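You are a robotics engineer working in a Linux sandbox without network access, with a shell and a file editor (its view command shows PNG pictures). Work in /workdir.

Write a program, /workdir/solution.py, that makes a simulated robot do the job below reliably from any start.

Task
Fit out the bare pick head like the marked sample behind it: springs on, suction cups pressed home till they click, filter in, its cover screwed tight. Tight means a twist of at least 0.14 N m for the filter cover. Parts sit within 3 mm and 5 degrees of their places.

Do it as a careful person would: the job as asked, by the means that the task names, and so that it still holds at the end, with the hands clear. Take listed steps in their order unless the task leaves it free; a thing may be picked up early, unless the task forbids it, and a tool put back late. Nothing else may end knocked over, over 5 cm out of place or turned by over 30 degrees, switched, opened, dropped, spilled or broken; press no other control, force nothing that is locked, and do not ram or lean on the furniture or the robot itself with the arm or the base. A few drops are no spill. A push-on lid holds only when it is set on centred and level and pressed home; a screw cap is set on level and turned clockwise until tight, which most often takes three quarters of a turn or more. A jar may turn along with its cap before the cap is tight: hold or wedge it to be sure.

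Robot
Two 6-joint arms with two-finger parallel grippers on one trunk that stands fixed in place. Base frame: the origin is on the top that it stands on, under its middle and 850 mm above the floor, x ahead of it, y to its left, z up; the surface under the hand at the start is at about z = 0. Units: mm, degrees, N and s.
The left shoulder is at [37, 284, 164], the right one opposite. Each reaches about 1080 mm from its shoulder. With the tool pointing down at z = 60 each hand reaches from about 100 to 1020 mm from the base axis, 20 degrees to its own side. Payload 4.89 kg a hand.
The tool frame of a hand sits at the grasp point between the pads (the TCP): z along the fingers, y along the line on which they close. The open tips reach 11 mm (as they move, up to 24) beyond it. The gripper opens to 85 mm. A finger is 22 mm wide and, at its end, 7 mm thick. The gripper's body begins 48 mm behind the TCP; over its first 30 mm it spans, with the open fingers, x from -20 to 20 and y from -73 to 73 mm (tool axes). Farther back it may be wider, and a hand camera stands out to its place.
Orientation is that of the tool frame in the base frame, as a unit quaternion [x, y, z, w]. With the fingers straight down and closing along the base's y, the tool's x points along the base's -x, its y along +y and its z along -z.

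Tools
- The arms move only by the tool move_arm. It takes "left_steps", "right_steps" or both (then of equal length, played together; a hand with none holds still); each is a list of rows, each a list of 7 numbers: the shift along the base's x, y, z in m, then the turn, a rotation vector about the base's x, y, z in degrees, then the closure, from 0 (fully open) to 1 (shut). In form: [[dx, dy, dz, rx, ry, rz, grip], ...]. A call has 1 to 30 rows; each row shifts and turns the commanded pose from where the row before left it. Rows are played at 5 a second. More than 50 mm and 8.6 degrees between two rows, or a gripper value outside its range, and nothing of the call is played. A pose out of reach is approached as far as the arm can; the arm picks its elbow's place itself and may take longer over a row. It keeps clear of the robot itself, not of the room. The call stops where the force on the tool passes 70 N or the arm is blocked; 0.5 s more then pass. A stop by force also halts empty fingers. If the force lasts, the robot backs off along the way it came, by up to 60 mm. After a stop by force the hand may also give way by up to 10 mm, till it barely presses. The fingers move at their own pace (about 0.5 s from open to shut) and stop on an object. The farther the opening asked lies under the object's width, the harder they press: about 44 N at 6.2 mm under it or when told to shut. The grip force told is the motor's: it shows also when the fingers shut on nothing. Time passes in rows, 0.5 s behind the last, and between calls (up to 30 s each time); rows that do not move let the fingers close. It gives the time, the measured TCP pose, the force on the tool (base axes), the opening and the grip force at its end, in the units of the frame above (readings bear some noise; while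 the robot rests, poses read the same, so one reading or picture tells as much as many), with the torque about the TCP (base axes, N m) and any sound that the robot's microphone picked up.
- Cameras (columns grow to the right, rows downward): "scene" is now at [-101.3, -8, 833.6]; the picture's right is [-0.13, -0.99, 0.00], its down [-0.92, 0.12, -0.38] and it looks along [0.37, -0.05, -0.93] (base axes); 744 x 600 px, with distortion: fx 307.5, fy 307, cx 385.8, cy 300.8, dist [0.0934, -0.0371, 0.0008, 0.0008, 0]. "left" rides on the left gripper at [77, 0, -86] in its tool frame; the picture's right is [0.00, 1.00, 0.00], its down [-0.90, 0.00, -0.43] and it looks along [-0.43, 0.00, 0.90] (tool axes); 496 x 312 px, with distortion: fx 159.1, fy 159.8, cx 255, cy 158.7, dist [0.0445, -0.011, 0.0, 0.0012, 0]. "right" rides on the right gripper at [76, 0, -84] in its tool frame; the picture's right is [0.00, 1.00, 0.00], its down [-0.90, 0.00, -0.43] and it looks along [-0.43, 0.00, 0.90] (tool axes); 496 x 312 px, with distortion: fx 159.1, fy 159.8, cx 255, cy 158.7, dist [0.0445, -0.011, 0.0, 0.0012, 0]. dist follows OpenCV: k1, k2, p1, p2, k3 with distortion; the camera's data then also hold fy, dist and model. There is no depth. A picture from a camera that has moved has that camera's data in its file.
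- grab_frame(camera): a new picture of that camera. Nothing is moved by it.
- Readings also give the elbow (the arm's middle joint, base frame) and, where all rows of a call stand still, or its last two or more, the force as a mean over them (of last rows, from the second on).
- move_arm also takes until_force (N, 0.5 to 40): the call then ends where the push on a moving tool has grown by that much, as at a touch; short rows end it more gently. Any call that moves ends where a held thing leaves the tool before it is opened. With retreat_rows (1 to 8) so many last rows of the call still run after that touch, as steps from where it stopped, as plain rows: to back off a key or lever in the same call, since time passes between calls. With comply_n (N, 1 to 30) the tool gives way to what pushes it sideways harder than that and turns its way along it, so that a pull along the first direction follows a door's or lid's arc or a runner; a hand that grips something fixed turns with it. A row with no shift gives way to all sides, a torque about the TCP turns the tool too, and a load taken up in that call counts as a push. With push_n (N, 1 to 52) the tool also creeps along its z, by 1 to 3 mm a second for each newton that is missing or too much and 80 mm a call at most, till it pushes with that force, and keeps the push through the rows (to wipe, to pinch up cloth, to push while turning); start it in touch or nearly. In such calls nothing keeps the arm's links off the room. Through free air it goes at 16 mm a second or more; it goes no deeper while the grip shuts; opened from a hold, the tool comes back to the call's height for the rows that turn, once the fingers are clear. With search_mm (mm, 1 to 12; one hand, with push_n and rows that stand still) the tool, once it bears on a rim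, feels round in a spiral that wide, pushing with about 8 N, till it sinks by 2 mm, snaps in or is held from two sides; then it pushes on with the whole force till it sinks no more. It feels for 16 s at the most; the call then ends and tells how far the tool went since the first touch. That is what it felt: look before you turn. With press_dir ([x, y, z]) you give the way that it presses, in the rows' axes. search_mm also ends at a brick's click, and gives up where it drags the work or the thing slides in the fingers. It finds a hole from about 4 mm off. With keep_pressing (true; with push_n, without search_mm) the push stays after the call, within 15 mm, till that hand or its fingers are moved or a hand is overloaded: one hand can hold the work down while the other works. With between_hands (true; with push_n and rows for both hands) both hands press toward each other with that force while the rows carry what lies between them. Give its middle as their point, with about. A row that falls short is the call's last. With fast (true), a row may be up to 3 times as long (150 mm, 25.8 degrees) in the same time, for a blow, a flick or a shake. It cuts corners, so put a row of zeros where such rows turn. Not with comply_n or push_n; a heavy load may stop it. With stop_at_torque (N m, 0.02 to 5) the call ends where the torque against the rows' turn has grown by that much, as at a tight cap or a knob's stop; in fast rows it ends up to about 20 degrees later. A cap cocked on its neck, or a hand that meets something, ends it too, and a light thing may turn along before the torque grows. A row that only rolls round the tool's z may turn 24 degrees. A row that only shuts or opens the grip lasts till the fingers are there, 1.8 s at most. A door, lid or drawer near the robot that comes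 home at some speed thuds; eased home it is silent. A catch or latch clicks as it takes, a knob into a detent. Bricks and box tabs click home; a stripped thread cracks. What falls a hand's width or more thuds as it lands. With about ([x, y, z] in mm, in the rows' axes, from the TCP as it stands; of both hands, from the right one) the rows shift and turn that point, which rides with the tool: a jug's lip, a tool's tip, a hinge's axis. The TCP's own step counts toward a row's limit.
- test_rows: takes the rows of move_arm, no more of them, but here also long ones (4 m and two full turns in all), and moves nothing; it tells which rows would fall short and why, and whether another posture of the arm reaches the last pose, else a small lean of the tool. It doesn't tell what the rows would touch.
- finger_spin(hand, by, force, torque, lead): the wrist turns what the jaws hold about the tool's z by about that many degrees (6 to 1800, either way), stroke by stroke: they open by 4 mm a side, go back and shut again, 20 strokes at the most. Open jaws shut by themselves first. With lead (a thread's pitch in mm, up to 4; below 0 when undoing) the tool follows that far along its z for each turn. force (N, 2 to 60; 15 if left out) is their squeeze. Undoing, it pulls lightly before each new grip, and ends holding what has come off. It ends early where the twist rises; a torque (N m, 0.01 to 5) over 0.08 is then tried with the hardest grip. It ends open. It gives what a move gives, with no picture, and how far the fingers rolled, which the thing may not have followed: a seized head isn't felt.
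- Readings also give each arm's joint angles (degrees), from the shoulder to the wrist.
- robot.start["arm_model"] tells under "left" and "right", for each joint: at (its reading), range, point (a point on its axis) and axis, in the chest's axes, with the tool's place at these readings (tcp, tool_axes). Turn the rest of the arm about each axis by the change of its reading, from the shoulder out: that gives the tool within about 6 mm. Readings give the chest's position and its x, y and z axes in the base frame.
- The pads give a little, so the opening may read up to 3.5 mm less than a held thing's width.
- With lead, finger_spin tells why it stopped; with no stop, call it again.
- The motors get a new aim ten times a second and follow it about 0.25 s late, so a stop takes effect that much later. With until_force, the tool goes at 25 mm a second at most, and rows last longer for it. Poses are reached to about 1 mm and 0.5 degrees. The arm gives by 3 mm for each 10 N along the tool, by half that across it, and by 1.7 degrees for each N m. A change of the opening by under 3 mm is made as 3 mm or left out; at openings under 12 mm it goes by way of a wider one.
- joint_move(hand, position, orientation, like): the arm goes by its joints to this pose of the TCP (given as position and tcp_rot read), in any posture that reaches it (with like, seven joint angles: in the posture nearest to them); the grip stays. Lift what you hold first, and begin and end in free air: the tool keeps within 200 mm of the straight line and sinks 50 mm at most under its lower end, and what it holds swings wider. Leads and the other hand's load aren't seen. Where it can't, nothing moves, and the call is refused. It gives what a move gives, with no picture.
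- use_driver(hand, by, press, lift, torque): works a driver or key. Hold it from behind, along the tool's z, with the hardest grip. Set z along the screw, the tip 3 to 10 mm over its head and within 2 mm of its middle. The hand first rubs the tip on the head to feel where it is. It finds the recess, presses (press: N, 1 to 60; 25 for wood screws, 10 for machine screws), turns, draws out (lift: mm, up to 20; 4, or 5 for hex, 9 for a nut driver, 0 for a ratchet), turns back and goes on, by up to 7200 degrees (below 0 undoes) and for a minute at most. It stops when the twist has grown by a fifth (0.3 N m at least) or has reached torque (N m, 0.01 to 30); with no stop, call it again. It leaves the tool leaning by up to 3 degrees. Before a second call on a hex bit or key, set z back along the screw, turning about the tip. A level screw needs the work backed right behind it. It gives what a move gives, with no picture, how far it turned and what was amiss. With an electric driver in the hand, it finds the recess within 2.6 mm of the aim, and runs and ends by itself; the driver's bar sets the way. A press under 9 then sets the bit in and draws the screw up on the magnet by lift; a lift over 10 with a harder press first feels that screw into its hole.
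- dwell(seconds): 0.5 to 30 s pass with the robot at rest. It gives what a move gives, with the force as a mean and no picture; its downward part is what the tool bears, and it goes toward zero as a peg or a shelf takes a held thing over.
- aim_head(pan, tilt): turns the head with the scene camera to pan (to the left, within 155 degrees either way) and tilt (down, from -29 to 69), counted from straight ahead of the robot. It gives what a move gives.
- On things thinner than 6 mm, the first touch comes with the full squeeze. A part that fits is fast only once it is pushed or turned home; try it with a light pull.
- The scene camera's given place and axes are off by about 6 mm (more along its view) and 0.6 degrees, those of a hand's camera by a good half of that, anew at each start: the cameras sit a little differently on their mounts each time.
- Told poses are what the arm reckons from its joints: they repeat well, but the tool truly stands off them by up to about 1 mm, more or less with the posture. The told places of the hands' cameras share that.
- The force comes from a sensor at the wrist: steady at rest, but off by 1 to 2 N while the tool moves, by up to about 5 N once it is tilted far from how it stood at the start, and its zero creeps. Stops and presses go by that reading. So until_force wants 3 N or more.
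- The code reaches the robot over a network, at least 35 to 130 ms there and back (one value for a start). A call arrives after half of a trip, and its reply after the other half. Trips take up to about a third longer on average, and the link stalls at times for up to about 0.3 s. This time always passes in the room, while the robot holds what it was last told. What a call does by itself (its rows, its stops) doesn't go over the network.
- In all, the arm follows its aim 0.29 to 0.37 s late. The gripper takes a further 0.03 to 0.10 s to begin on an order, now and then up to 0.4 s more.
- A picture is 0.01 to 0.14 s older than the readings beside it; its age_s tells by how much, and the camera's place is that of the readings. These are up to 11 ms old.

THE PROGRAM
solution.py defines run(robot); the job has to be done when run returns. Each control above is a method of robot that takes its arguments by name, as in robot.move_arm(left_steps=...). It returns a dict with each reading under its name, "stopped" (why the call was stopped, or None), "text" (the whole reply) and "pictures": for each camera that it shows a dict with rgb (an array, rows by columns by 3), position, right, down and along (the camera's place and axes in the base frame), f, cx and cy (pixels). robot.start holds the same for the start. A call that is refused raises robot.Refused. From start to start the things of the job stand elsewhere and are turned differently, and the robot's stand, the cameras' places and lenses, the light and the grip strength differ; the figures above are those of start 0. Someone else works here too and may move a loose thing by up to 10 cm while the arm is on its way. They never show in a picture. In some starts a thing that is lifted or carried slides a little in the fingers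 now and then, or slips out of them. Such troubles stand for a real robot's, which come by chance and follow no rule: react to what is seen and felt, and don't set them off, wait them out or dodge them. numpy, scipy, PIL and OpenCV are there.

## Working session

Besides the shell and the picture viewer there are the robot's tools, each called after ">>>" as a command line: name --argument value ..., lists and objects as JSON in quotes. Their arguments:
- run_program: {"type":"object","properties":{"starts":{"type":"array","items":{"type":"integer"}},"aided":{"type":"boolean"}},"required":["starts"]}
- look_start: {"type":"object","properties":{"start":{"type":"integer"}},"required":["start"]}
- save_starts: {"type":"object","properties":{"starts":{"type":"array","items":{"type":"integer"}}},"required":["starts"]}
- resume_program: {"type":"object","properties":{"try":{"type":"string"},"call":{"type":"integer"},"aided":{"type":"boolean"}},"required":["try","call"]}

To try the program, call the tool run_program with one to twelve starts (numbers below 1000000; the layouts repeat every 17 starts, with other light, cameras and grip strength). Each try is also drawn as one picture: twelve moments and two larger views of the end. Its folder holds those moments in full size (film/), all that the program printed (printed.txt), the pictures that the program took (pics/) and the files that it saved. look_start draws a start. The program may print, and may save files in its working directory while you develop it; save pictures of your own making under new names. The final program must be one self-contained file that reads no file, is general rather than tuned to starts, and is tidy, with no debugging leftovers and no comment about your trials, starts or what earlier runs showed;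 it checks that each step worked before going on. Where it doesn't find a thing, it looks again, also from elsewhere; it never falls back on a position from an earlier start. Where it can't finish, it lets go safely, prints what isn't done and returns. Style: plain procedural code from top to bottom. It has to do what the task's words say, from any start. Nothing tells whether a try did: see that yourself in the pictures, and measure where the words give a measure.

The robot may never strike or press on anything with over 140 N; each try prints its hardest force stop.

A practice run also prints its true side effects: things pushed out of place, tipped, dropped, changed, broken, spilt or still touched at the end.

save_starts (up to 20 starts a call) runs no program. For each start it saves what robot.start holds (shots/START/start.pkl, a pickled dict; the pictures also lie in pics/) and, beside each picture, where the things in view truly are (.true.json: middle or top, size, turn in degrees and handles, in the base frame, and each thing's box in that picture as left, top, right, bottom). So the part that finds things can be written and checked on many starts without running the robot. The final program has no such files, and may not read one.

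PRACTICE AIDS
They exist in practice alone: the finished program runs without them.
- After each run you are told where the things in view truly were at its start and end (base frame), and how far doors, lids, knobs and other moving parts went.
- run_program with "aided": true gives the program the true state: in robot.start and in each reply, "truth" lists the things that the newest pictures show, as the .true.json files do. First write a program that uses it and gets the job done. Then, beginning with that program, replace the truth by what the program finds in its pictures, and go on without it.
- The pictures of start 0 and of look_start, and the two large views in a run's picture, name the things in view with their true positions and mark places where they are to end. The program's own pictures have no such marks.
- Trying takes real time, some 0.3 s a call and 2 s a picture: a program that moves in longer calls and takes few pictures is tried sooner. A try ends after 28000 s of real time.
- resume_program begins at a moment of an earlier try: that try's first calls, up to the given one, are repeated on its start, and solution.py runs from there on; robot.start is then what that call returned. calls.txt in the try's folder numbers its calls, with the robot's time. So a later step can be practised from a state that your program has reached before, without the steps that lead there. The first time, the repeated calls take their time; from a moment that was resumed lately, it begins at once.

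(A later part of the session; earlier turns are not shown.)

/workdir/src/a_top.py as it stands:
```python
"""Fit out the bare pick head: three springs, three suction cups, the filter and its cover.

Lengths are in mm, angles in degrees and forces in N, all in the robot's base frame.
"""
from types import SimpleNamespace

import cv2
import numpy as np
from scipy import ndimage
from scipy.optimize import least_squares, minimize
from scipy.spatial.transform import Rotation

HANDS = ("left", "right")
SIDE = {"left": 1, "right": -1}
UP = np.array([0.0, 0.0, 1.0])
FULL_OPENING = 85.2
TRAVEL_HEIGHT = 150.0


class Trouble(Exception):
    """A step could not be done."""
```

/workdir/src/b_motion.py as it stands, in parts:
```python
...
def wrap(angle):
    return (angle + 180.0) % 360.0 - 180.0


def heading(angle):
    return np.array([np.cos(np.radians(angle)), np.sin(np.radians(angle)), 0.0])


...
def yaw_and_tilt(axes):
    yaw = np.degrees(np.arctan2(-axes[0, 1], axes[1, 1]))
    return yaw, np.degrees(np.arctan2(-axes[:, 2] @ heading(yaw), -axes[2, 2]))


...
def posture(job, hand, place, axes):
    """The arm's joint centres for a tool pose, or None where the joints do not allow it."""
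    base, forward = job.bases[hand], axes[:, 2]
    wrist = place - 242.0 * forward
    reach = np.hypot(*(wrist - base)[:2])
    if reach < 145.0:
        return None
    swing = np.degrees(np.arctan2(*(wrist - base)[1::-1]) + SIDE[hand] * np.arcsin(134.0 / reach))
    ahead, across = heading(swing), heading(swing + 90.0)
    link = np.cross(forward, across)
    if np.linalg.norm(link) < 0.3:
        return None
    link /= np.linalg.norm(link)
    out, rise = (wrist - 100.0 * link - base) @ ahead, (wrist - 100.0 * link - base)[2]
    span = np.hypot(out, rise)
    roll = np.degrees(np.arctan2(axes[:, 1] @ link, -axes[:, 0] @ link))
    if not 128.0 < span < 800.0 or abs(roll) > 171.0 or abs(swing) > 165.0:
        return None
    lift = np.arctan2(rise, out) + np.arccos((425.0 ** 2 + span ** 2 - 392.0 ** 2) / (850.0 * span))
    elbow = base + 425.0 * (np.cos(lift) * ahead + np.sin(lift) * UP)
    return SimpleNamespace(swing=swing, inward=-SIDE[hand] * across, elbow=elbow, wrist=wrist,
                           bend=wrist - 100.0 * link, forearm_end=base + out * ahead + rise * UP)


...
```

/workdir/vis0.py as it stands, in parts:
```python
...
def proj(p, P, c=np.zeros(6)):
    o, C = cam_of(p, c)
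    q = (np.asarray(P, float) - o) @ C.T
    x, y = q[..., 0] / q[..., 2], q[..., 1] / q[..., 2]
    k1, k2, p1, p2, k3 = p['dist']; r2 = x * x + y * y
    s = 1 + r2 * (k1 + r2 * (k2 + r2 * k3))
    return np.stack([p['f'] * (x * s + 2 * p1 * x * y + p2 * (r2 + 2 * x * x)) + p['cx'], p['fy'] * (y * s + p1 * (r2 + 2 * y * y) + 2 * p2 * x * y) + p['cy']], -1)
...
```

>>> run_program --starts '[9,10,11,13,14,15,16,4]' --aided true

```text
start 9: the program ran to its end; ended at 146 s after 153 calls; force stops 0; side effects: none; picture: runs/013_start9/film.png
truly, at the start (base frame, mm): spindle spring middle [303.0, 339.0, 23.0], turned -21.0 degrees; spindle spring middle [311.0, 292.0, 23.0], turned -104.0 degrees; spindle spring middle [299.0, 248.0, 23.0], turned -104.0 degrees; filter cartridge middle [154.0, 132.0, 13.0], turned -140.0 degrees; suction cup middle [179.0, -7.0, 10.0], turned -94.0 degrees; suction cup middle [191.0, -197.0, 10.0], turned -68.0 degrees; suction cup middle [190.0, -115.0, 10.0], turned -111.0 degrees; filter cover middle [283.0, -167.0, 19.0], turned -100.0 degrees; blue parts tray middle [470.0, 455.0, 14.0], turned -90.0 degrees; copper contact middle [440.0, 471.0, 5.0], turned 86.0 degrees; copper contact middle [470.0, 471.0, 5.0], turned 85.0 degrees; copper contact middle [440.0, 440.0, 5.0], turned -92.0 degrees; copper contact middle [470.0, 439.0, 5.0], turned -81.0 degrees; copper contact middle [440.0, 503.0, 5.0], turned -84.0 degrees; copper contact middle [470.0, 506.0, 5.0], turned -80.0 degrees; copper contact middle [500.0, 471.0, 5.0], turned 81.0 degrees
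truly, at the end (base frame, mm): spindle spring middle [303.0, 339.0, 23.0], turned -21.0 degrees; spindle spring middle [311.0, 292.0, 23.0], turned -104.0 degrees; spindle spring middle [299.0, 248.0, 23.0], turned -104.0 degrees; filter cartridge middle [154.0, 132.0, 13.0], turned -140.0 degrees; suction cup middle [179.0, -7.0, 10.0], turned -94.0 degrees; suction cup middle [191.0, -197.0, 10.0], turned -68.0 degrees; suction cup middle [190.0, -115.0, 10.0], turned -111.0 degrees; filter cover middle [283.0, -167.0, 19.0], turned -100.0 degrees; emergency stop middle [460.0, -510.0, 78.0], slid to 0.0 (shut 0.0, open 8.0); parts scale tare button middle [394.0, -945.0, 19.0], slid to -0.0 (shut 0.0, open 2.0); parts scale middle [480.0, -890.0, 9.0], turned -90.0 degrees; hood lamp switch middle [528.0, -510.0, 66.0], turned to 90.0 degrees (shut 0.0, open 90.0); copper contact middle [440.0, 471.0, 5.0], turned 86.0 degrees
truly, parts that move: start button slides from 0 (shut) to 4 (open) mm: -0 at the start, -0 to -0 on the way, -0 at the end; main switch turns from 0 (shut) to 90 (open) degrees: 90 at the start, 90 to 90 on the way, 90 at the end; emergency stop slides from 0 (shut) to 8 (open) mm: 0 at the start, 0 to 0 on the way, 0 at the end; hood lamp switch turns from 0 (shut) to 90 (open) degrees: 90 at the start, 90 to 90 on the way, 90 at the end; stop button slides from 0 (shut) to 4 (open) mm: -0 at the start, -0 to -0 on the way, -0 at the end; zero button slides from 0 (shut) to 4 (open) mm: -0 at the start, -0 to -0 on the way, -0 at the end; speed dial turns from -60 (shut) to 60 (open) degrees: 0 at the start, 0 to 0 on the way, 0 at the end; direction switch turns from -45 (shut) to 45 (open) degrees: 45 at the start, 45 to 45 on the way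, 45 at the end
head 275.0 50.0
right cal views 10
left cal views 10

start 10: the program ran to its end; ended at 165 s after 174 calls; force stops 0; side effects: none; picture: runs/013_start10/film.png
truly, at the start (base frame, mm): spindle spring middle [203.0, 246.0, 15.0], turned -108.0 degrees; spindle spring middle [290.0, 269.0, 23.0], turned -90.0 degrees; spindle spring middle [289.0, 224.0, 23.0], turned -90.0 degrees; filter cartridge middle [51.0, 109.0, 13.0], turned 48.0 degrees; suction cup middle [348.0, -201.0, 10.0], turned -104.0 degrees; suction cup middle [91.0, -106.0, 10.0], turned 2.0 degrees; suction cup middle [271.0, -241.0, 10.0], turned -127.0 degrees; filter cover middle [352.0, -147.0, 19.0], turned -65.0 degrees; main switch middle [528.0, -295.0, 66.0], turned to 90.0 degrees (shut 0.0, open 90.0); speed dial middle [528.0, -375.0, 66.0], turned to 0.0 degrees (shut -60.0, open 60.0); start button middle [462.0, -295.0, 62.0], slid to -0.0 (shut 0.0, open 4.0); stop button middle [462.0, -375.0, 62.0], slid to -0.0 (shut 0.0, open 4.0); direction switch middle [528.0, -455.0, 66.0], turned to 45.0 degrees (shut -45.0, open 45.0); zero button middle [462.0, -455.0, 62.0], slid to -0.0 (shut 0.0, open 4.0); tarnished contact middle [438.0, -189.0, 5.0], turned 86.0 degrees; copper contact middle [500.0, 354.0, 5.0], turned 81.0 degrees
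truly, at the end (base frame, mm): spindle spring middle [203.0, 246.0, 15.0], turned -108.0 degrees; spindle spring middle [290.0, 269.0, 23.0], turned -90.0 degrees; spindle spring middle [289.0, 224.0, 23.0], turned -90.0 degrees; filter cartridge middle [51.0, 109.0, 13.0], turned 48.0 degrees; suction cup middle [348.0, -201.0, 10.0], turned -104.0 degrees; suction cup middle [91.0, -106.0, 10.0], turned 2.0 degrees; suction cup middle [271.0, -241.0, 10.0], turned -127.0 degrees; filter cover middle [352.0, -147.0, 19.0], turned -65.0 degrees; emergency stop middle [460.0, -560.0, 78.0], slid to 0.0 (shut 0.0, open 8.0); hood lamp switch middle [528.0, -560.0, 66.0], turned to 90.0 degrees (shut 0.0, open 90.0); parts scale tare button middle [394.0, -995.0, 19.0], slid to -0.0 (shut 0.0, open 2.0); zero button middle [462.0, -455.0, 62.0], slid to -0.0 (shut 0.0, open 4.0); parts scale middle [480.0, -940.0, 9.0], turned -90.0 degrees
truly, parts that move: main switch turns from 0 (shut) to 90 (open) degrees: 90 at the start, 90 to 90 on the way, 90 at the end; speed dial turns from -60 (shut) to 60 (open) degrees: 0 at the start, 0 to 0 on the way, 0 at the end; start button slides from 0 (shut) to 4 (open) mm: -0 at the start, -0 to -0 on the way, -0 at the end; stop button slides from 0 (shut) to 4 (open) mm: -0 at the start, -0 to -0 on the way, -0 at the end; direction switch turns from -45 (shut) to 45 (open) degrees: 45 at the start, 45 to 45 on the way, 45 at the end; zero button slides from 0 (shut) to 4 (open) mm: -0 at the start, -0 to -0 on the way, -0 at the end; emergency stop slides from 0 (shut) to 8 (open) mm: 0 at the start, 0 to 0 on the way, 0 at the end; hood lamp switch turns from 0 (shut) to 90 (open) degrees: 90 at the start, 90 to 90 on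 the way, 90 at the end
head 275.0 0.0
right cal views 10
left cal views 10
spindle spring [203. 246.  15.] left ok tries 24 gap 52 yaw 345 tilt 15 r 225

start 11: the program ran to its end; ended at 165 s after 171 calls; force stops 0; side effects: none; picture: runs/013_start11/film.png
truly, at the start (base frame, mm): spindle spring middle [239.0, 421.0, 7.0], turned 28.0 degrees; spindle spring middle [271.0, 335.0, 23.0], turned -60.0 degrees; spindle spring middle [294.0, 296.0, 23.0], turned -60.0 degrees; filter cartridge middle [83.0, 265.0, 13.0], turned 22.0 degrees; suction cup middle [197.0, 33.0, 10.0], turned -53.0 degrees; suction cup middle [334.0, -179.0, 10.0], turned -81.0 degrees; suction cup middle [93.0, -142.0, 10.0], turned 44.0 degrees; filter cover middle [292.0, -114.0, 19.0], turned -112.0 degrees; yellow rework tray middle [450.0, -40.0, 14.0], turned -90.0 degrees; tarnished contact middle [430.0, -57.0, 5.0], turned -90.0 degrees; tarnished contact middle [465.0, 9.0, 5.0], turned -95.0 degrees; tarnished contact middle [465.0, -25.0, 5.0], turned 80.0 degrees; start button middle [462.0, -195.0, 62.0], slid to -0.0 (shut 0.0, open 4.0); tarnished contact middle [438.0, -89.0, 5.0], turned 86.0 degrees; copper contact middle [440.0, 553.0, 5.0], turned -84.0 degrees; bare pick head middle [275.0, 100.0, 37.0], turned -90.0 degrees
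truly, at the end (base frame, mm): spindle spring middle [239.0, 421.0, 7.0], turned 28.0 degrees; spindle spring middle [271.0, 335.0, 23.0], turned -60.0 degrees; spindle spring middle [294.0, 296.0, 23.0], turned -60.0 degrees; filter cartridge middle [83.0, 265.0, 13.0], turned 22.0 degrees; suction cup middle [197.0, 33.0, 10.0], turned -53.0 degrees; suction cup middle [334.0, -179.0, 10.0], turned -81.0 degrees; suction cup middle [93.0, -142.0, 10.0], turned 44.0 degrees; filter cover middle [292.0, -114.0, 19.0], turned -112.0 degrees; parts scale tare button middle [394.0, -895.0, 19.0], slid to -0.0 (shut 0.0, open 2.0); parts scale middle [480.0, -840.0, 9.0], turned -90.0 degrees; emergency stop middle [460.0, -460.0, 78.0], slid to 0.0 (shut 0.0, open 8.0); copper contact middle [440.0, 490.0, 5.0], turned -92.0 degrees; blue parts tray middle [470.0, 505.0, 14.0], turned -90.0 degrees; steel parts dish middle [260.0, -1040.0, 21.0], turned -90.0 degrees; copper contact middle [470.0, 489.0, 5.0], turned -81.0 degrees
truly, parts that move: start button slides from 0 (shut) to 4 (open) mm: -0 at the start, -0 to -0 on the way, -0 at the end; main switch turns from 0 (shut) to 90 (open) degrees: 90 at the start, 90 to 90 on the way, 90 at the end; emergency stop slides from 0 (shut) to 8 (open) mm: 0 at the start, 0 to 0 on the way, 0 at the end; stop button slides from 0 (shut) to 4 (open) mm: -0 at the start, -0 to -0 on the way, -0 at the end; zero button slides from 0 (shut) to 4 (open) mm: -0 at the start, -0 to -0 on the way, -0 at the end; speed dial turns from -60 (shut) to 60 (open) degrees: 0 at the start, 0 to 0 on the way, 0 at the end; direction switch turns from -45 (shut) to 45 (open) degrees: 45 at the start, 45 to 45 on the way, 45 at the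 end; hood lamp switch turns from 0 (shut) to 90 (open) degrees: 90 at the start, 90 to 90 on the way, 90 at the end
head 275.0 100.0
right cal views 10
left cal views 11
spindle spring [239. 421.   7.] left ok tries 1 gap 20 yaw 15 tilt 15 r 179
spindle spring [271. 335.  23.] left ok tries 5 gap 36 yaw 45 tilt 0 r 228
filter cartridge [ 83. 265.  13.] left ok tries 10 gap 27 yaw 300 tilt 30 r 157

start 13: the program ran to its end; ended at 178 s after 178 calls; force stops 0; side effects: none; picture: runs/013_start13/film.png
truly, at the start (base frame, mm): spindle spring middle [83.0, 246.0, 23.0], turned -54.0 degrees; spindle spring middle [121.0, 222.0, 23.0], turned 21.0 degrees; spindle spring middle [149.0, 157.0, 23.0], turned 46.0 degrees; filter cartridge middle [243.0, 254.0, 13.0], turned 32.0 degrees; suction cup middle [151.0, -6.0, 10.0], turned -87.0 degrees; suction cup middle [99.0, -58.0, 10.0], turned -81.0 degrees; suction cup middle [128.0, -220.0, 10.0], turned 144.0 degrees; filter cover middle [340.0, -44.0, 19.0], turned 48.0 degrees; main switch middle [528.0, -195.0, 66.0], turned to 90.0 degrees (shut 0.0, open 90.0); start button middle [462.0, -195.0, 62.0], slid to -0.0 (shut 0.0, open 4.0); tarnished contact middle [465.0, -25.0, 5.0], turned 80.0 degrees; yellow rework tray middle [450.0, -40.0, 14.0], turned -90.0 degrees; tarnished contact middle [465.0, 9.0, 5.0], turned -95.0 degrees; tarnished contact middle [438.0, -89.0, 5.0], turned 86.0 degrees; tarnished contact middle [430.0, -57.0, 5.0], turned -90.0 degrees; speed dial middle [528.0, -275.0, 66.0], turned to 0.0 degrees (shut -60.0, open 60.0)
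truly, at the end (base frame, mm): spindle spring middle [83.0, 246.0, 23.0], turned -54.0 degrees; spindle spring middle [121.0, 222.0, 23.0], turned 21.0 degrees; spindle spring middle [149.0, 157.0, 23.0], turned 46.0 degrees; filter cartridge middle [243.0, 254.0, 13.0], turned 32.0 degrees; suction cup middle [151.0, -6.0, 10.0], turned -87.0 degrees; suction cup middle [99.0, -58.0, 10.0], turned -81.0 degrees; suction cup middle [128.0, -220.0, 10.0], turned 144.0 degrees; filter cover middle [340.0, -44.0, 19.0], turned 48.0 degrees; parts scale tare button middle [394.0, -895.0, 19.0], slid to -0.0 (shut 0.0, open 2.0); parts scale middle [480.0, -840.0, 9.0], turned -90.0 degrees; copper contact middle [440.0, 553.0, 5.0], turned -84.0 degrees; emergency stop middle [460.0, -460.0, 78.0], slid to 0.0 (shut 0.0, open 8.0); copper contact middle [470.0, 556.0, 5.0], turned -80.0 degrees; copper contact middle [440.0, 521.0, 5.0], turned 86.0 degrees; copper contact middle [500.0, 555.0, 5.0], turned -90.0 degrees; copper contact middle [470.0, 521.0, 5.0], turned 85.0 degrees
truly, parts that move: main switch turns from 0 (shut) to 90 (open) degrees: 90 at the start, 90 to 90 on the way, 90 at the end; start button slides from 0 (shut) to 4 (open) mm: -0 at the start, -0 to -0 on the way, -0 at the end; speed dial turns from -60 (shut) to 60 (open) degrees: 0 at the start, 0 to 0 on the way, 0 at the end; emergency stop slides from 0 (shut) to 8 (open) mm: 0 at the start, 0 to 0 on the way, 0 at the end; stop button slides from 0 (shut) to 4 (open) mm: -0 at the start, -0 to -0 on the way, -0 at the end; zero button slides from 0 (shut) to 4 (open) mm: -0 at the start, -0 to -0 on the way, -0 at the end; direction switch turns from -45 (shut) to 45 (open) degrees: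 45 at the start, 45 to 45 on the way, 45 at the end; hood lamp switch turns from 0 (shut) to 90 (open) degrees: 90 at the start, 90 to 90 on the way, 90 at the end
head 275.0 100.0
right cal views 10
suction cup [ 99. -58.  10.] right ok tries 1 gap 23 yaw 105 tilt -15 r 364
suction cup [ 128. -220.   10.] right ok tries 1 gap 34 yaw 30 tilt 15 r 211
left cal views 11
spindle spring [ 83. 246.  23.] left ok tries 1 gap 30 yaw 270 tilt 15 r 176
spindle spring [121. 222.  23.] left ok tries 20 gap 26 yaw 330 tilt 15 r 207

start 14: the program ran to its end; ended at 158 s after 207 calls; force stops 0; side effects: none; picture: runs/013_start14/film.png
truly, at the start (base frame, mm): spindle spring middle [172.0, 270.0, 23.0], turned -123.0 degrees; spindle spring middle [148.0, 232.0, 23.0], turned -123.0 degrees; spindle spring middle [166.0, 90.0, 15.0], turned -158.0 degrees; filter cartridge middle [193.0, 44.0, 13.0], turned 63.0 degrees; suction cup middle [135.0, -126.0, 10.0], turned -115.0 degrees; suction cup middle [125.0, -192.0, 10.0], turned -119.0 degrees; suction cup middle [248.0, -331.0, 10.0], turned -106.0 degrees; filter cover middle [304.0, -260.0, 19.0], turned 117.0 degrees; main switch middle [528.0, -295.0, 66.0], turned to 90.0 degrees (shut 0.0, open 90.0); start button middle [462.0, -295.0, 62.0], slid to -0.0 (shut 0.0, open 4.0); copper contact middle [500.0, 354.0, 5.0], turned 81.0 degrees; speed dial middle [528.0, -375.0, 66.0], turned to 0.0 degrees (shut -60.0, open 60.0); copper contact middle [470.0, 354.0, 5.0], turned 97.0 degrees; stop button middle [462.0, -375.0, 62.0], slid to -0.0 (shut 0.0, open 4.0); copper contact middle [440.0, 356.0, 5.0], turned 81.0 degrees; copper contact middle [500.0, 388.0, 5.0], turned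 -95.0 degrees
truly, at the end (base frame, mm): spindle spring middle [172.0, 270.0, 23.0], turned -123.0 degrees; spindle spring middle [148.0, 232.0, 23.0], turned -123.0 degrees; spindle spring middle [166.0, 90.0, 15.0], turned -158.0 degrees; filter cartridge middle [193.0, 44.0, 13.0], turned 63.0 degrees; suction cup middle [135.0, -126.0, 10.0], turned -115.0 degrees; suction cup middle [125.0, -192.0, 10.0], turned -119.0 degrees; suction cup middle [248.0, -331.0, 10.0], turned -106.0 degrees; filter cover middle [304.0, -260.0, 19.0], turned 117.0 degrees; emergency stop middle [460.0, -560.0, 78.0], slid to 0.0 (shut 0.0, open 8.0); hood lamp switch middle [528.0, -560.0, 66.0], turned to 90.0 degrees (shut 0.0, open 90.0); parts scale tare button middle [394.0, -995.0, 19.0], slid to -0.0 (shut 0.0, open 2.0); zero button middle [462.0, -455.0, 62.0], slid to -0.0 (shut 0.0, open 4.0); parts scale middle [480.0, -940.0, 9.0], turned -90.0 degrees
truly, parts that move: main switch turns from 0 (shut) to 90 (open) degrees: 90 at the start, 90 to 90 on the way, 90 at the end; start button slides from 0 (shut) to 4 (open) mm: -0 at the start, -0 to -0 on the way, -0 at the end; speed dial turns from -60 (shut) to 60 (open) degrees: 0 at the start, 0 to 0 on the way, 0 at the end; stop button slides from 0 (shut) to 4 (open) mm: -0 at the start, -0 to -0 on the way, -0 at the end; emergency stop slides from 0 (shut) to 8 (open) mm: 0 at the start, 0 to 0 on the way, 0 at the end; hood lamp switch turns from 0 (shut) to 90 (open) degrees: 90 at the start, 90 to 90 on the way, 90 at the end; zero button slides from 0 (shut) to 4 (open) mm: -0 at the start, -0 to -0 on the way, -0 at the end; direction switch turns from -45 (shut) to 45 (open) degrees: 45 at the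 start, 45 to 45 on the way, 45 at the end
head 275.0 0.0
right cal views 10
suction cup [ 125. -192.   10.] right ok tries 24 gap 70 yaw 45 tilt 15 r 237
suction cup [ 248. -331.   10.] right ok tries 1 gap 31 yaw 345 tilt 15 r 208
left cal views 10
spindle spring [172. 270.  23.] left ok tries 16 gap 29 yaw 315 tilt 15 r 187
spindle spring [148. 232.  23.] left ok tries 20 gap 32 yaw 330 tilt 15 r 208

start 15: the program ran to its end; ended at 155 s after 209 calls; force stops 0; side effects: none; picture: runs/013_start15/film.png
truly, at the start (base frame, mm): spindle spring middle [202.0, 300.0, 23.0], turned -74.0 degrees; spindle spring middle [214.0, 257.0, 23.0], turned -74.0 degrees; spindle spring middle [248.0, 197.0, 23.0], turned -111.0 degrees; filter cartridge middle [113.0, 80.0, 13.0], turned -54.0 degrees; suction cup middle [161.0, -201.0, 10.0], turned -95.0 degrees; suction cup middle [276.0, -282.0, 10.0], turned -61.0 degrees; suction cup middle [332.0, -337.0, 10.0], turned 34.0 degrees; filter cover middle [178.0, -101.0, 19.0], turned -66.0 degrees; main switch middle [528.0, -295.0, 66.0], turned to 90.0 degrees (shut 0.0, open 90.0); speed dial middle [528.0, -375.0, 66.0], turned to 0.0 degrees (shut -60.0, open 60.0); start button middle [462.0, -295.0, 62.0], slid to -0.0 (shut 0.0, open 4.0); stop button middle [462.0, -375.0, 62.0], slid to -0.0 (shut 0.0, open 4.0); direction switch middle [528.0, -455.0, 66.0], turned to 45.0 degrees (shut -45.0, open 45.0); zero button middle [462.0, -455.0, 62.0], slid to -0.0 (shut 0.0, open 4.0); tarnished contact middle [438.0, -189.0, 5.0], turned 86.0 degrees; hood lamp switch middle [528.0, -560.0, 66.0], turned to 90.0 degrees (shut 0.0, open 90.0)
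truly, at the end (base frame, mm): spindle spring middle [202.0, 300.0, 23.0], turned -74.0 degrees; spindle spring middle [214.0, 257.0, 23.0], turned -74.0 degrees; spindle spring middle [248.0, 197.0, 23.0], turned -111.0 degrees; filter cartridge middle [113.0, 80.0, 13.0], turned -54.0 degrees; suction cup middle [161.0, -201.0, 10.0], turned -95.0 degrees; suction cup middle [276.0, -282.0, 10.0], turned -61.0 degrees; suction cup middle [332.0, -337.0, 10.0], turned 34.0 degrees; filter cover middle [178.0, -101.0, 19.0], turned -66.0 degrees; emergency stop middle [460.0, -560.0, 78.0], slid to 0.0 (shut 0.0, open 8.0); hood lamp switch middle [528.0, -560.0, 66.0], turned to 90.0 degrees (shut 0.0, open 90.0); parts scale tare button middle [394.0, -995.0, 19.0], slid to -0.0 (shut 0.0, open 2.0); zero button middle [462.0, -455.0, 62.0], slid to -0.0 (shut 0.0, open 4.0); parts scale middle [480.0, -940.0, 9.0], turned -90.0 degrees
truly, parts that move: main switch turns from 0 (shut) to 90 (open) degrees: 90 at the start, 90 to 90 on the way, 90 at the end; speed dial turns from -60 (shut) to 60 (open) degrees: 0 at the start, 0 to 0 on the way, 0 at the end; start button slides from 0 (shut) to 4 (open) mm: -0 at the start, -0 to -0 on the way, -0 at the end; stop button slides from 0 (shut) to 4 (open) mm: -0 at the start, -0 to -0 on the way, -0 at the end; direction switch turns from -45 (shut) to 45 (open) degrees: 45 at the start, 45 to 45 on the way, 45 at the end; zero button slides from 0 (shut) to 4 (open) mm: -0 at the start, -0 to -0 on the way, -0 at the end; hood lamp switch turns from 0 (shut) to 90 (open) degrees: 90 at the start, 90 to 90 on the way, 90 at the end; emergency stop slides from 0 (shut) to 8 (open) mm: 0 at the start, 0 to 0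 on the way, 0 at the end
head 275.0 0.0
right cal views 10
suction cup [ 161. -201.   10.] right ok tries 24 gap 71 yaw 30 tilt 15 r 241
left cal views 10
spindle spring [202. 300.  23.] left ok tries 13 gap 26 yaw 330 tilt 15 r 186
spindle spring [214. 257.  23.] left ok tries 24 gap 52 yaw 345 tilt 15 r 224

start 16: the program ran to its end; ended at 161 s after 159 calls; force stops 0; side effects: none; picture: runs/013_start16/film.png
truly, at the start (base frame, mm): spindle spring middle [306.0, 283.0, 15.0], turned 60.0 degrees; spindle spring middle [189.0, 198.0, 23.0], turned 106.0 degrees; spindle spring middle [208.0, 145.0, 7.0], turned 173.0 degrees; suction cup middle [162.0, -79.0, 10.0], turned -67.0 degrees; suction cup middle [253.0, -189.0, 10.0], turned -104.0 degrees; suction cup middle [211.0, -335.0, 10.0], turned -92.0 degrees; filter cover middle [287.0, -243.0, 19.0], turned -109.0 degrees; main switch middle [478.0, -295.0, 66.0], turned to 90.0 degrees (shut 0.0, open 90.0); start button middle [412.0, -295.0, 62.0], slid to -0.0 (shut 0.0, open 4.0); speed dial middle [478.0, -375.0, 66.0], turned to 0.0 degrees (shut -60.0, open 60.0); stop button middle [412.0, -375.0, 62.0], slid to -0.0 (shut 0.0, open 4.0); direction switch middle [478.0, -455.0, 66.0], turned to 45.0 degrees (shut -45.0, open 45.0); tarnished contact middle [388.0, -189.0, 5.0], turned 86.0 degrees; yellow rework tray middle [400.0, -140.0, 14.0], turned -90.0 degrees; tarnished contact middle [415.0, -125.0, 5.0], turned 80.0 degrees; tarnished contact middle [380.0, -157.0, 5.0], turned -90.0 degrees
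truly, at the end (base frame, mm): spindle spring middle [306.0, 283.0, 15.0], turned 60.0 degrees; spindle spring middle [189.0, 198.0, 23.0], turned 106.0 degrees; spindle spring middle [208.0, 145.0, 7.0], turned 173.0 degrees; filter cartridge middle [50.0, 266.0, 13.0], turned 3.0 degrees; suction cup middle [162.0, -79.0, 10.0], turned -67.0 degrees; suction cup middle [253.0, -189.0, 10.0], turned -104.0 degrees; suction cup middle [211.0, -335.0, 10.0], turned -92.0 degrees; filter cover middle [287.0, -243.0, 19.0], turned -109.0 degrees; emergency stop middle [410.0, -560.0, 78.0], slid to 0.0 (shut 0.0, open 8.0); hood lamp switch middle [478.0, -560.0, 66.0], turned to 90.0 degrees (shut 0.0, open 90.0); zero button middle [412.0, -455.0, 62.0], slid to -0.0 (shut 0.0, open 4.0); parts scale middle [430.0, -940.0, 9.0], turned -90.0 degrees; parts scale tare button middle [344.0, -995.0, 19.0], slid to -0.0 (shut 0.0, open 2.0); direction switch middle [478.0, -455.0, 66.0], turned to 45.0 degrees (shut -45.0, open 45.0); copper contact middle [390.0, 453.0, 5.0], turned -84.0 degrees; copper contact middle [420.0, 456.0, 5.0], turned -80.0 degrees
truly, parts that move: main switch turns from 0 (shut) to 90 (open) degrees: 90 at the start, 90 to 90 on the way, 90 at the end; start button slides from 0 (shut) to 4 (open) mm: -0 at the start, -0 to -0 on the way, -0 at the end; speed dial turns from -60 (shut) to 60 (open) degrees: 0 at the start, 0 to 0 on the way, 0 at the end; stop button slides from 0 (shut) to 4 (open) mm: -0 at the start, -0 to -0 on the way, -0 at the end; direction switch turns from -45 (shut) to 45 (open) degrees: 45 at the start, 45 to 45 on the way, 45 at the end; emergency stop slides from 0 (shut) to 8 (open) mm: 0 at the start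, 0 to 0 on the way, 0 at the end; hood lamp switch turns from 0 (shut) to 90 (open) degrees: 90 at the start, 90 to 90 on the way, 90 at the end; zero button slides from 0 (shut) to 4 (open) mm: -0 at the start, -0 to -0 on the way, -0 at the end
head 225.0 0.0
right cal views 10
suction cup [ 211. -335.   10.] right ok tries 1 gap 25 yaw 30 tilt 15 r 173
left cal views 10
filter cartridge [ 50. 266.  13.] left ok tries 10 gap 27 yaw 285 tilt 30 r 154

start 4: the program ran to its end; ended at 152 s after 174 calls; force stops 0; side effects: none; picture: runs/013_start4/film.png
truly, at the start (base frame, mm): spindle spring middle [239.0, 260.0, 23.0], turned -114.0 degrees; spindle spring middle [217.0, 204.0, 23.0], turned -105.0 degrees; spindle spring middle [203.0, 177.0, 23.0], turned -114.0 degrees; filter cartridge middle [314.0, 189.0, 13.0], turned -94.0 degrees; suction cup middle [186.0, -106.0, 10.0], turned -123.0 degrees; suction cup middle [236.0, -235.0, 10.0], turned -96.0 degrees; suction cup middle [199.0, -247.0, 10.0], turned 103.0 degrees; filter cover middle [271.0, -189.0, 19.0], turned 171.0 degrees; main switch middle [528.0, -295.0, 66.0], turned to 90.0 degrees (shut 0.0, open 90.0); start button middle [462.0, -295.0, 62.0], slid to -0.0 (shut 0.0, open 4.0); copper contact middle [500.0, 354.0, 5.0], turned 81.0 degrees; copper contact middle [500.0, 388.0, 5.0], turned -95.0 degrees; copper contact middle [500.0, 421.0, 5.0], turned 81.0 degrees; speed dial middle [528.0, -375.0, 66.0], turned to 0.0 degrees (shut -60.0, open 60.0); copper contact middle [470.0, 354.0, 5.0], turned 97.0 degrees; copper contact middle [470.0, 389.0, 5.0], turned -81.0 degrees
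truly, at the end (base frame, mm): spindle spring middle [239.0, 260.0, 23.0], turned -114.0 degrees; spindle spring middle [217.0, 204.0, 23.0], turned -105.0 degrees; spindle spring middle [203.0, 177.0, 23.0], turned -114.0 degrees; filter cartridge middle [314.0, 189.0, 13.0], turned -94.0 degrees; suction cup middle [186.0, -106.0, 10.0], turned -123.0 degrees; suction cup middle [236.0, -235.0, 10.0], turned -96.0 degrees; suction cup middle [199.0, -247.0, 10.0], turned 103.0 degrees; filter cover middle [271.0, -189.0, 19.0], turned 171.0 degrees; emergency stop middle [460.0, -560.0, 78.0], slid to 0.0 (shut 0.0, open 8.0); hood lamp switch middle [528.0, -560.0, 66.0], turned to 90.0 degrees (shut 0.0, open 90.0); parts scale tare button middle [394.0, -995.0, 19.0], slid to -0.0 (shut 0.0, open 2.0); zero button middle [462.0, -455.0, 62.0], slid to -0.0 (shut 0.0, open 4.0); parts scale middle [480.0, -940.0, 9.0], turned -90.0 degrees
truly, parts that move: main switch turns from 0 (shut) to 90 (open) degrees: 90 at the start, 90 to 90 on the way, 90 at the end; start button slides from 0 (shut) to 4 (open) mm: -0 at the start, -0 to -0 on the way, -0 at the end; speed dial turns from -60 (shut) to 60 (open) degrees: 0 at the start, 0 to 0 on the way, 0 at the end; stop button slides from 0 (shut) to 4 (open) mm: -0 at the start, -0 to -0 on the way, -0 at the end; emergency stop slides from 0 (shut) to 8 (open) mm: 0 at the start, 0 to 0 on the way, 0 at the end; hood lamp switch turns from 0 (shut) to 90 (open) degrees: 90 at the start, 90 to 90 on the way, 90 at the end; zero button slides from 0 (shut) to 4 (open) mm: -0 at the start, -0 to -0 on the way, -0 at the end; direction switch turns from -45 (shut) to 45 (open) degrees: 45 at the start, 45 to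 45 on the way, 45 at the end
head 275.0 0.0
right cal views 10
suction cup [ 199. -247.   10.] right ok tries 24 gap 49 yaw 15 tilt 15 r 222
left cal views 10
```

```bash
cd /workdir && cat > an1.py <<'E'
import pickle,glob,numpy as np,re,collections
exec(open('src/a_top.py').read()); exec(open('src/b_motion.py').read())
np.set_printoptions(suppress=True,precision=1,linewidth=200)
job=SimpleNamespace(bases={'left':np.array([60,420,164.]),'right':np.array([60,-420,164.])})
seen=collections.Counter()
rows=[]
for f in sorted(glob.glob('runs/013*/tests.pkl')):
    for gap,ok,h,pl,ax,txt in pickle.load(open(f,'rb')):
        a=posture(job,h,pl,ax); base=job.bases[h]
        span=np.linalg.norm(a.forearm_end-base)
        out=(a.forearm_end-base)@heading(a.swing)
        k=re.sub(r'[-\d.]+','#',txt)
        if not ok and seen[k]<2: print(f,pl,yaw_and_tilt(ax),txt)
        seen[k]+=1
        rows.append((round(span),round(out),round(gap),ok,round(np.hypot(*(pl-base)[:2])),*np.round(yaw_and_tilt(ax)),round(wrap(yaw_and_tilt(ax)[0]-a.swing))))
rows=sorted(set(rows))
last=None
for r in rows:
    if r[0]<260 and (last is None or r[:2]+r[3:4]!=last): print(r)
    last=r[:2]+r[3:4]
E
python3 an1.py
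```

```text
runs/013_start10/tests.pkl [203. 246.  41.] (np.float64(-15.000000000000002), np.float64(-7.016709298534876e-15)) left hand would fall short: row 11 (row 11: the arm would meet the robot's body; short by 44.0 mm and 0.0 degrees; no clear posture reaches the last pose from here; it does with the tool turned by [4.0, 14.0, 0.0] degrees about the base axes)
runs/013_start10/tests.pkl [203. 246.  41.] (np.float64(-0.0), np.float64(-7.016709298534876e-15)) left hand would fall short: row 11 (row 11: the arm would meet the robot's body; short by 43.0 mm and 0.0 degrees; no clear posture reaches the last pose from here; it does with the tool turned by [0.0, 15.0, 0.0] degrees about the base axes)
runs/013_start11/tests.pkl [ 81.9 260.8  36.4] (np.float64(-105.0), np.float64(15.000000000000005)) left hand would fall short: row 22, 23, 24, 25 (row 22: the arm would meet the robot's body; short by 9.0 mm and 1.0 degrees; no clear posture reaches the last pose from here; it does with the tool turned by [13.0, 7.0, 3.0] degrees about the base axes)
runs/013_start11/tests.pkl [ 80.8 261.2  36.4] (np.float64(-120.00000000000001), np.float64(15.000000000000002)) left hand would fall short: row 24, 25, 26, 27 (row 24: the arm would meet the robot's body; short by 9.0 mm and 1.0 degrees; no clear posture reaches the last pose from here; it does with the tool turned by [7.0, 13.0, 4.0] degrees about the base axes)
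runs/013_start11/tests.pkl [ 80.8 261.2  36.4] (np.float64(59.99999999999999), np.float64(-15.000000000000014)) left hand would fall short: row 15, 16, 17 (row 15: the arm would meet the robot's body; short by 9.0 mm and 1.0 degrees; no clear posture reaches the last pose from here; it does with the tool turned by [-7.0, -13.0, -4.0] degrees about the base axes)
runs/013_start11/tests.pkl [ 81.9 260.8  36.4] (np.float64(75.0), np.float64(-15.000000000000018)) left hand would fall short: row 17, 18, 19 (row 17: the arm would meet the robot's body; short by 9.0 mm and 1.0 degrees; no clear posture reaches the last pose from here; it does with the tool turned by [4.0, 14.0, 4.0] degrees about the base axes)
runs/013_start11/tests.pkl [ 83.  260.6  36.4] (np.float64(90.0), np.float64(-15.000000000000012)) left hand would fall short: row 20, 21 (row 20: the arm would meet the robot's body; short by 22.0 mm and 0.0 degrees; no clear posture reaches the last pose from here; it does with the tool turned by [-11.0, -10.0, -3.0] degrees about the base axes)
runs/013_start11/tests.pkl [ 84.1 260.8  36.4] (np.float64(105.0), np.float64(-15.000000000000018)) left hand would fall short: row 22, 23 (row 22: the arm would meet the robot's body; short by 6.0 mm and 0.0 degrees; no clear posture reaches the last pose from here; it does with the tool turned by [-8.0, -13.0, -3.0] degrees about the base axes)
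runs/013_start14/tests.pkl [ 125. -192.   32.] (np.float64(45.00000000000001), np.float64(-7.016709298534876e-15)) right hand would fall short: row 7 (row 7: the arm would meet the robot's body; short by 11.0 mm and 0.0 degrees; no clear posture reaches the last pose from here; it does with the tool turned by [-11.0, -11.0, 0.0] degrees about the base axes)
runs/013_start14/tests.pkl [ 125. -192.   32.] (np.float64(29.999999999999996), np.float64(-7.016709298534876e-15)) right hand would fall short: row 7 (row 7: the arm would meet the robot's body; short by 11.0 mm and 0.0 degrees; no clear posture reaches the last pose from here; it does with the tool turned by [-13.0, -8.0, 0.0] degrees about the base axes)
runs/013_start4/tests.pkl [ 199. -247.   32.] (np.float64(15.000000000000002), np.float64(-7.016709298534876e-15)) right hand would fall short: row 7, 8 (row 7: the arm would meet the robot's body; short by 11.0 mm and 0.0 degrees; no clear posture reaches the last pose from here; it does with the tool turned by [-14.0, -4.0, 0.0] degrees about the base axes)
runs/013_start4/tests.pkl [ 199. -247.   32.] (np.float64(-0.0), np.float64(-7.016709298534876e-15)) right hand would fall short: row 7, 8 (row 7: the arm would meet the robot's body; short by 10.0 mm and 0.0 degrees; no clear posture reaches the last pose from here; it does with the tool turned by [-15.0, 0.0, 0.0] degrees about the base axes)
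(130, 29, 15, False, 186, np.float64(-135.0), np.float64(-0.0), -141)
(131, 31, 16, False, 187, np.float64(-165.0), np.float64(-0.0), -157)
(131, 61, 16, False, 158, np.float64(-135.0), np.float64(15.0), -69)
(134, 77, 20, False, 222, np.float64(-150.0), np.float64(-0.0), -164)
(135, 67, 20, False, 160, np.float64(-120.0), np.float64(15.0), -66)
(140, 58, 17, False, 207, np.float64(-0.0), np.float64(-0.0), 33)
(140, 59, 15, False, 208, np.float64(-60.0), np.float64(-0.0), -35)
(140, 71, 22, False, 158, np.float64(-120.0), np.float64(15.0), -57)
(143, 75, 24, False, 161, np.float64(-105.0), np.float64(15.0), -54)
(144, 81, 25, False, 225, np.float64(-15.0), np.float64(-0.0), -1)
(146, 77, 13, False, 159, np.float64(-105.0), np.float64(15.0), -45)
(146, 96, 30, False, 237, np.float64(-165.0), np.float64(-0.0), 155)
(148, 69, 30, False, 158, np.float64(120.0), np.float64(-15.0), 165)
(149, 70, 31, False, 160, np.float64(135.0), np.float64(-15.0), 167)
(149, 80, 13, False, 161, np.float64(-90.0), np.float64(15.0), -43)
(149, 101, 33, False, 241, np.float64(-165.0), np.float64(-0.0), 164)
(150, 76, 35, False, 158, np.float64(105.0), np.float64(-15.0), 155)
(150, 78, 34, False, 159, np.float64(90.0), np.float64(-15.0), 145)
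(150, 80, 22, False, 224, np.float64(-15.0), np.float64(-0.0), -5)
(152, 78, 36, False, 161, np.float64(120.0), np.float64(-15.0), 158)
(152, 81, 36, False, 161, np.float64(105.0), np.float64(-15.0), 148)
(152, 84, 26, False, 227, np.float64(15.0), np.float64(-0.0), 1)
(152, 84, 36, True, 227, np.float64(45.0), np.float64(-0.0), 31)
(157, 108, 41, True, 247, np.float64(-15.0), np.float64(-0.0), -6)
(160, 102, 25, True, 178, np.float64(30.0), np.float64(15.0), 34)
(160, 107, 20, True, 183, np.float64(15.0), np.float64(15.0), -23)
(161, 99, 41, True, 240, np.float64(-15.0), np.float64(-0.0), -7)
(161, 117, 45, True, 255, np.float64(15.0), np.float64(-0.0), 0)
(162, 119, 45, True, 256, np.float64(-0.0), np.float64(-0.0), -1)
(164, 121, 47, True, 259, np.float64(30.0), np.float64(-0.0), 2)
(173, 104, 30, True, 180, np.float64(-90.0), np.float64(15.0), -39)
(174, 118, 56, True, 256, np.float64(15.0), np.float64(-0.0), 2)
(174, 119, 57, True, 257, np.float64(-30.0), np.float64(-0.0), -2)
(180, 142, 62, True, 277, np.float64(15.0), np.float64(-0.0), 4)
(181, 128, 63, True, 265, np.float64(-0.0), np.float64(-0.0), -2)
(181, 129, 31, True, 211, np.float64(-15.0), np.float64(15.0), 0)
(182, 131, 64, True, 267, np.float64(-30.0), np.float64(-0.0), -6)
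(183, 146, 47, True, 280, np.float64(60.0), np.float64(-0.0), 5)
(184, 116, 26, True, 190, np.float64(-30.0), np.float64(15.0), -25)
(184, 118, 29, True, 192, np.float64(-45.0), np.float64(15.0), -26)
(184, 132, 34, True, 215, np.float64(30.0), np.float64(15.0), -1)
(187, 151, 68, True, 284, np.float64(-15.0), np.float64(-0.0), -4)
(189, 140, 70, True, 275, np.float64(-0.0), np.float64(-0.0), 4)
(190, 148, 71, True, 282, np.float64(-0.0), np.float64(-0.0), 1)
(191, 143, 72, True, 278, np.float64(-45.0), np.float64(-0.0), -3)
(192, 127, 26, True, 210, np.float64(-30.0), np.float64(15.0), 2)
(192, 173, 23, True, 360, np.float64(105.0), np.float64(-15.0), 52)
(195, 148, 49, True, 225, np.float64(15.0), np.float64(15.0), 1)
(196, 132, 32, True, 211, np.float64(-30.0), np.float64(15.0), -4)
(201, 155, 81, True, 288, np.float64(15.0), np.float64(-0.0), 5)
(202, 170, 82, True, 301, np.float64(30.0), np.float64(-0.0), 6)
(204, 152, 52, True, 229, np.float64(-15.0), np.float64(15.0), -1)
(204, 158, 27, True, 162, np.float64(-75.0), np.float64(30.0), -18)
(204, 159, 83, True, 292, np.float64(-30.0), np.float64(-0.0), -7)
(204, 172, 55, True, 303, np.float64(45.0), np.float64(-0.0), -4)
(205, 160, 27, True, 165, np.float64(-60.0), np.float64(30.0), -17)
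(206, 162, 85, True, 294, np.float64(-15.0), np.float64(-0.0), -6)
(207, 172, 74, True, 303, np.float64(-45.0), np.float64(-0.0), 1)
(210, 153, 52, True, 228, np.float64(-15.0), np.float64(15.0), -4)
(210, 182, 88, True, 312, np.float64(-30.0), np.float64(-0.0), 6)
(211, 169, 70, True, 241, np.float64(45.0), np.float64(15.0), 4)
(212, 170, 71, True, 245, np.float64(30.0), np.float64(15.0), -1)
(214, 181, 16, True, 311, np.float64(-90.0), np.float64(-0.0), -24)
(216, 186, 21, True, 316, np.float64(75.0), np.float64(-0.0), 16)
(223, 183, 100, True, 313, np.float64(15.0), np.float64(-0.0), -7)
(231, 203, 94, True, 332, np.float64(45.0), np.float64(-0.0), 2)
(238, 211, 87, True, 338, np.float64(45.0), np.float64(-0.0), 0)
(245, 209, 119, True, 337, np.float64(30.0), np.float64(-0.0), 5)
(245, 216, 119, True, 343, np.float64(-15.0), np.float64(-0.0), 4)
(246, 217, 21, True, 344, np.float64(-90.0), np.float64(-0.0), -32)
(248, 213, 77, True, 340, np.float64(45.0), np.float64(-0.0), -1)
(250, 220, 62, True, 347, np.float64(-45.0), np.float64(-0.0), 4)
(255, 230, 54, True, 356, np.float64(45.0), np.float64(-0.0), -6)
```

```bash
cd /workdir && sed -i 's/128.0 < span/158.0 < span/' src/b_motion.py && cat > data.py <<'E'
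import pickle,glob,re,numpy as np
def logs():
    d={}
    for f in glob.glob('runs/01[123]_start*/log.pkl'):
        d[int(re.search(r'start(\d+)',f).group(1))]=f
    return dict(sorted(d.items()))
def load(s): return pickle.load(open(logs()[s],'rb'))
def known(L):
    out=[]
    for p in L:
        for t in p['truth']:
            if not any(k['name']==t['name'] and np.linalg.norm(np.subtract(k['centre'],t['centre']))<3 for k in out): out.append(t)
    return out
E
cat > v1.py <<'E'
from data import *; from vis0 import *
import sys
tag=sys.argv[1]; name=sys.argv[2]
tiles=[]
for s in logs():
    L=load(s)
    for p in L:
        if p['tag']==tag and name in p['part']['name']:
            uv=proj(p,p['part']['centre'])
            im=cv2.getRectSubPix(p['rgb'],(56,56),tuple(map(float,uv)))[...,::-1]
            im=cv2.resize(im,None,fx=2.7,fy=2.7,interpolation=cv2.INTER_CUBIC)
            cv2.putText(im,str(s),(2,12),0,.45,(0,255,0),1); tiles.append(im)
c=10
while len(tiles)%c: tiles.append(tiles[0]*0)
cv2.imwrite(sys.argv[3],np.vstack([np.hstack(tiles[i:i+c]) for i in range(0,len(tiles),c)]))
E
python3 v1.py hover spring view/a.png; python3 v1.py nadir spring view/b.png
```

```text
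(no output)
```

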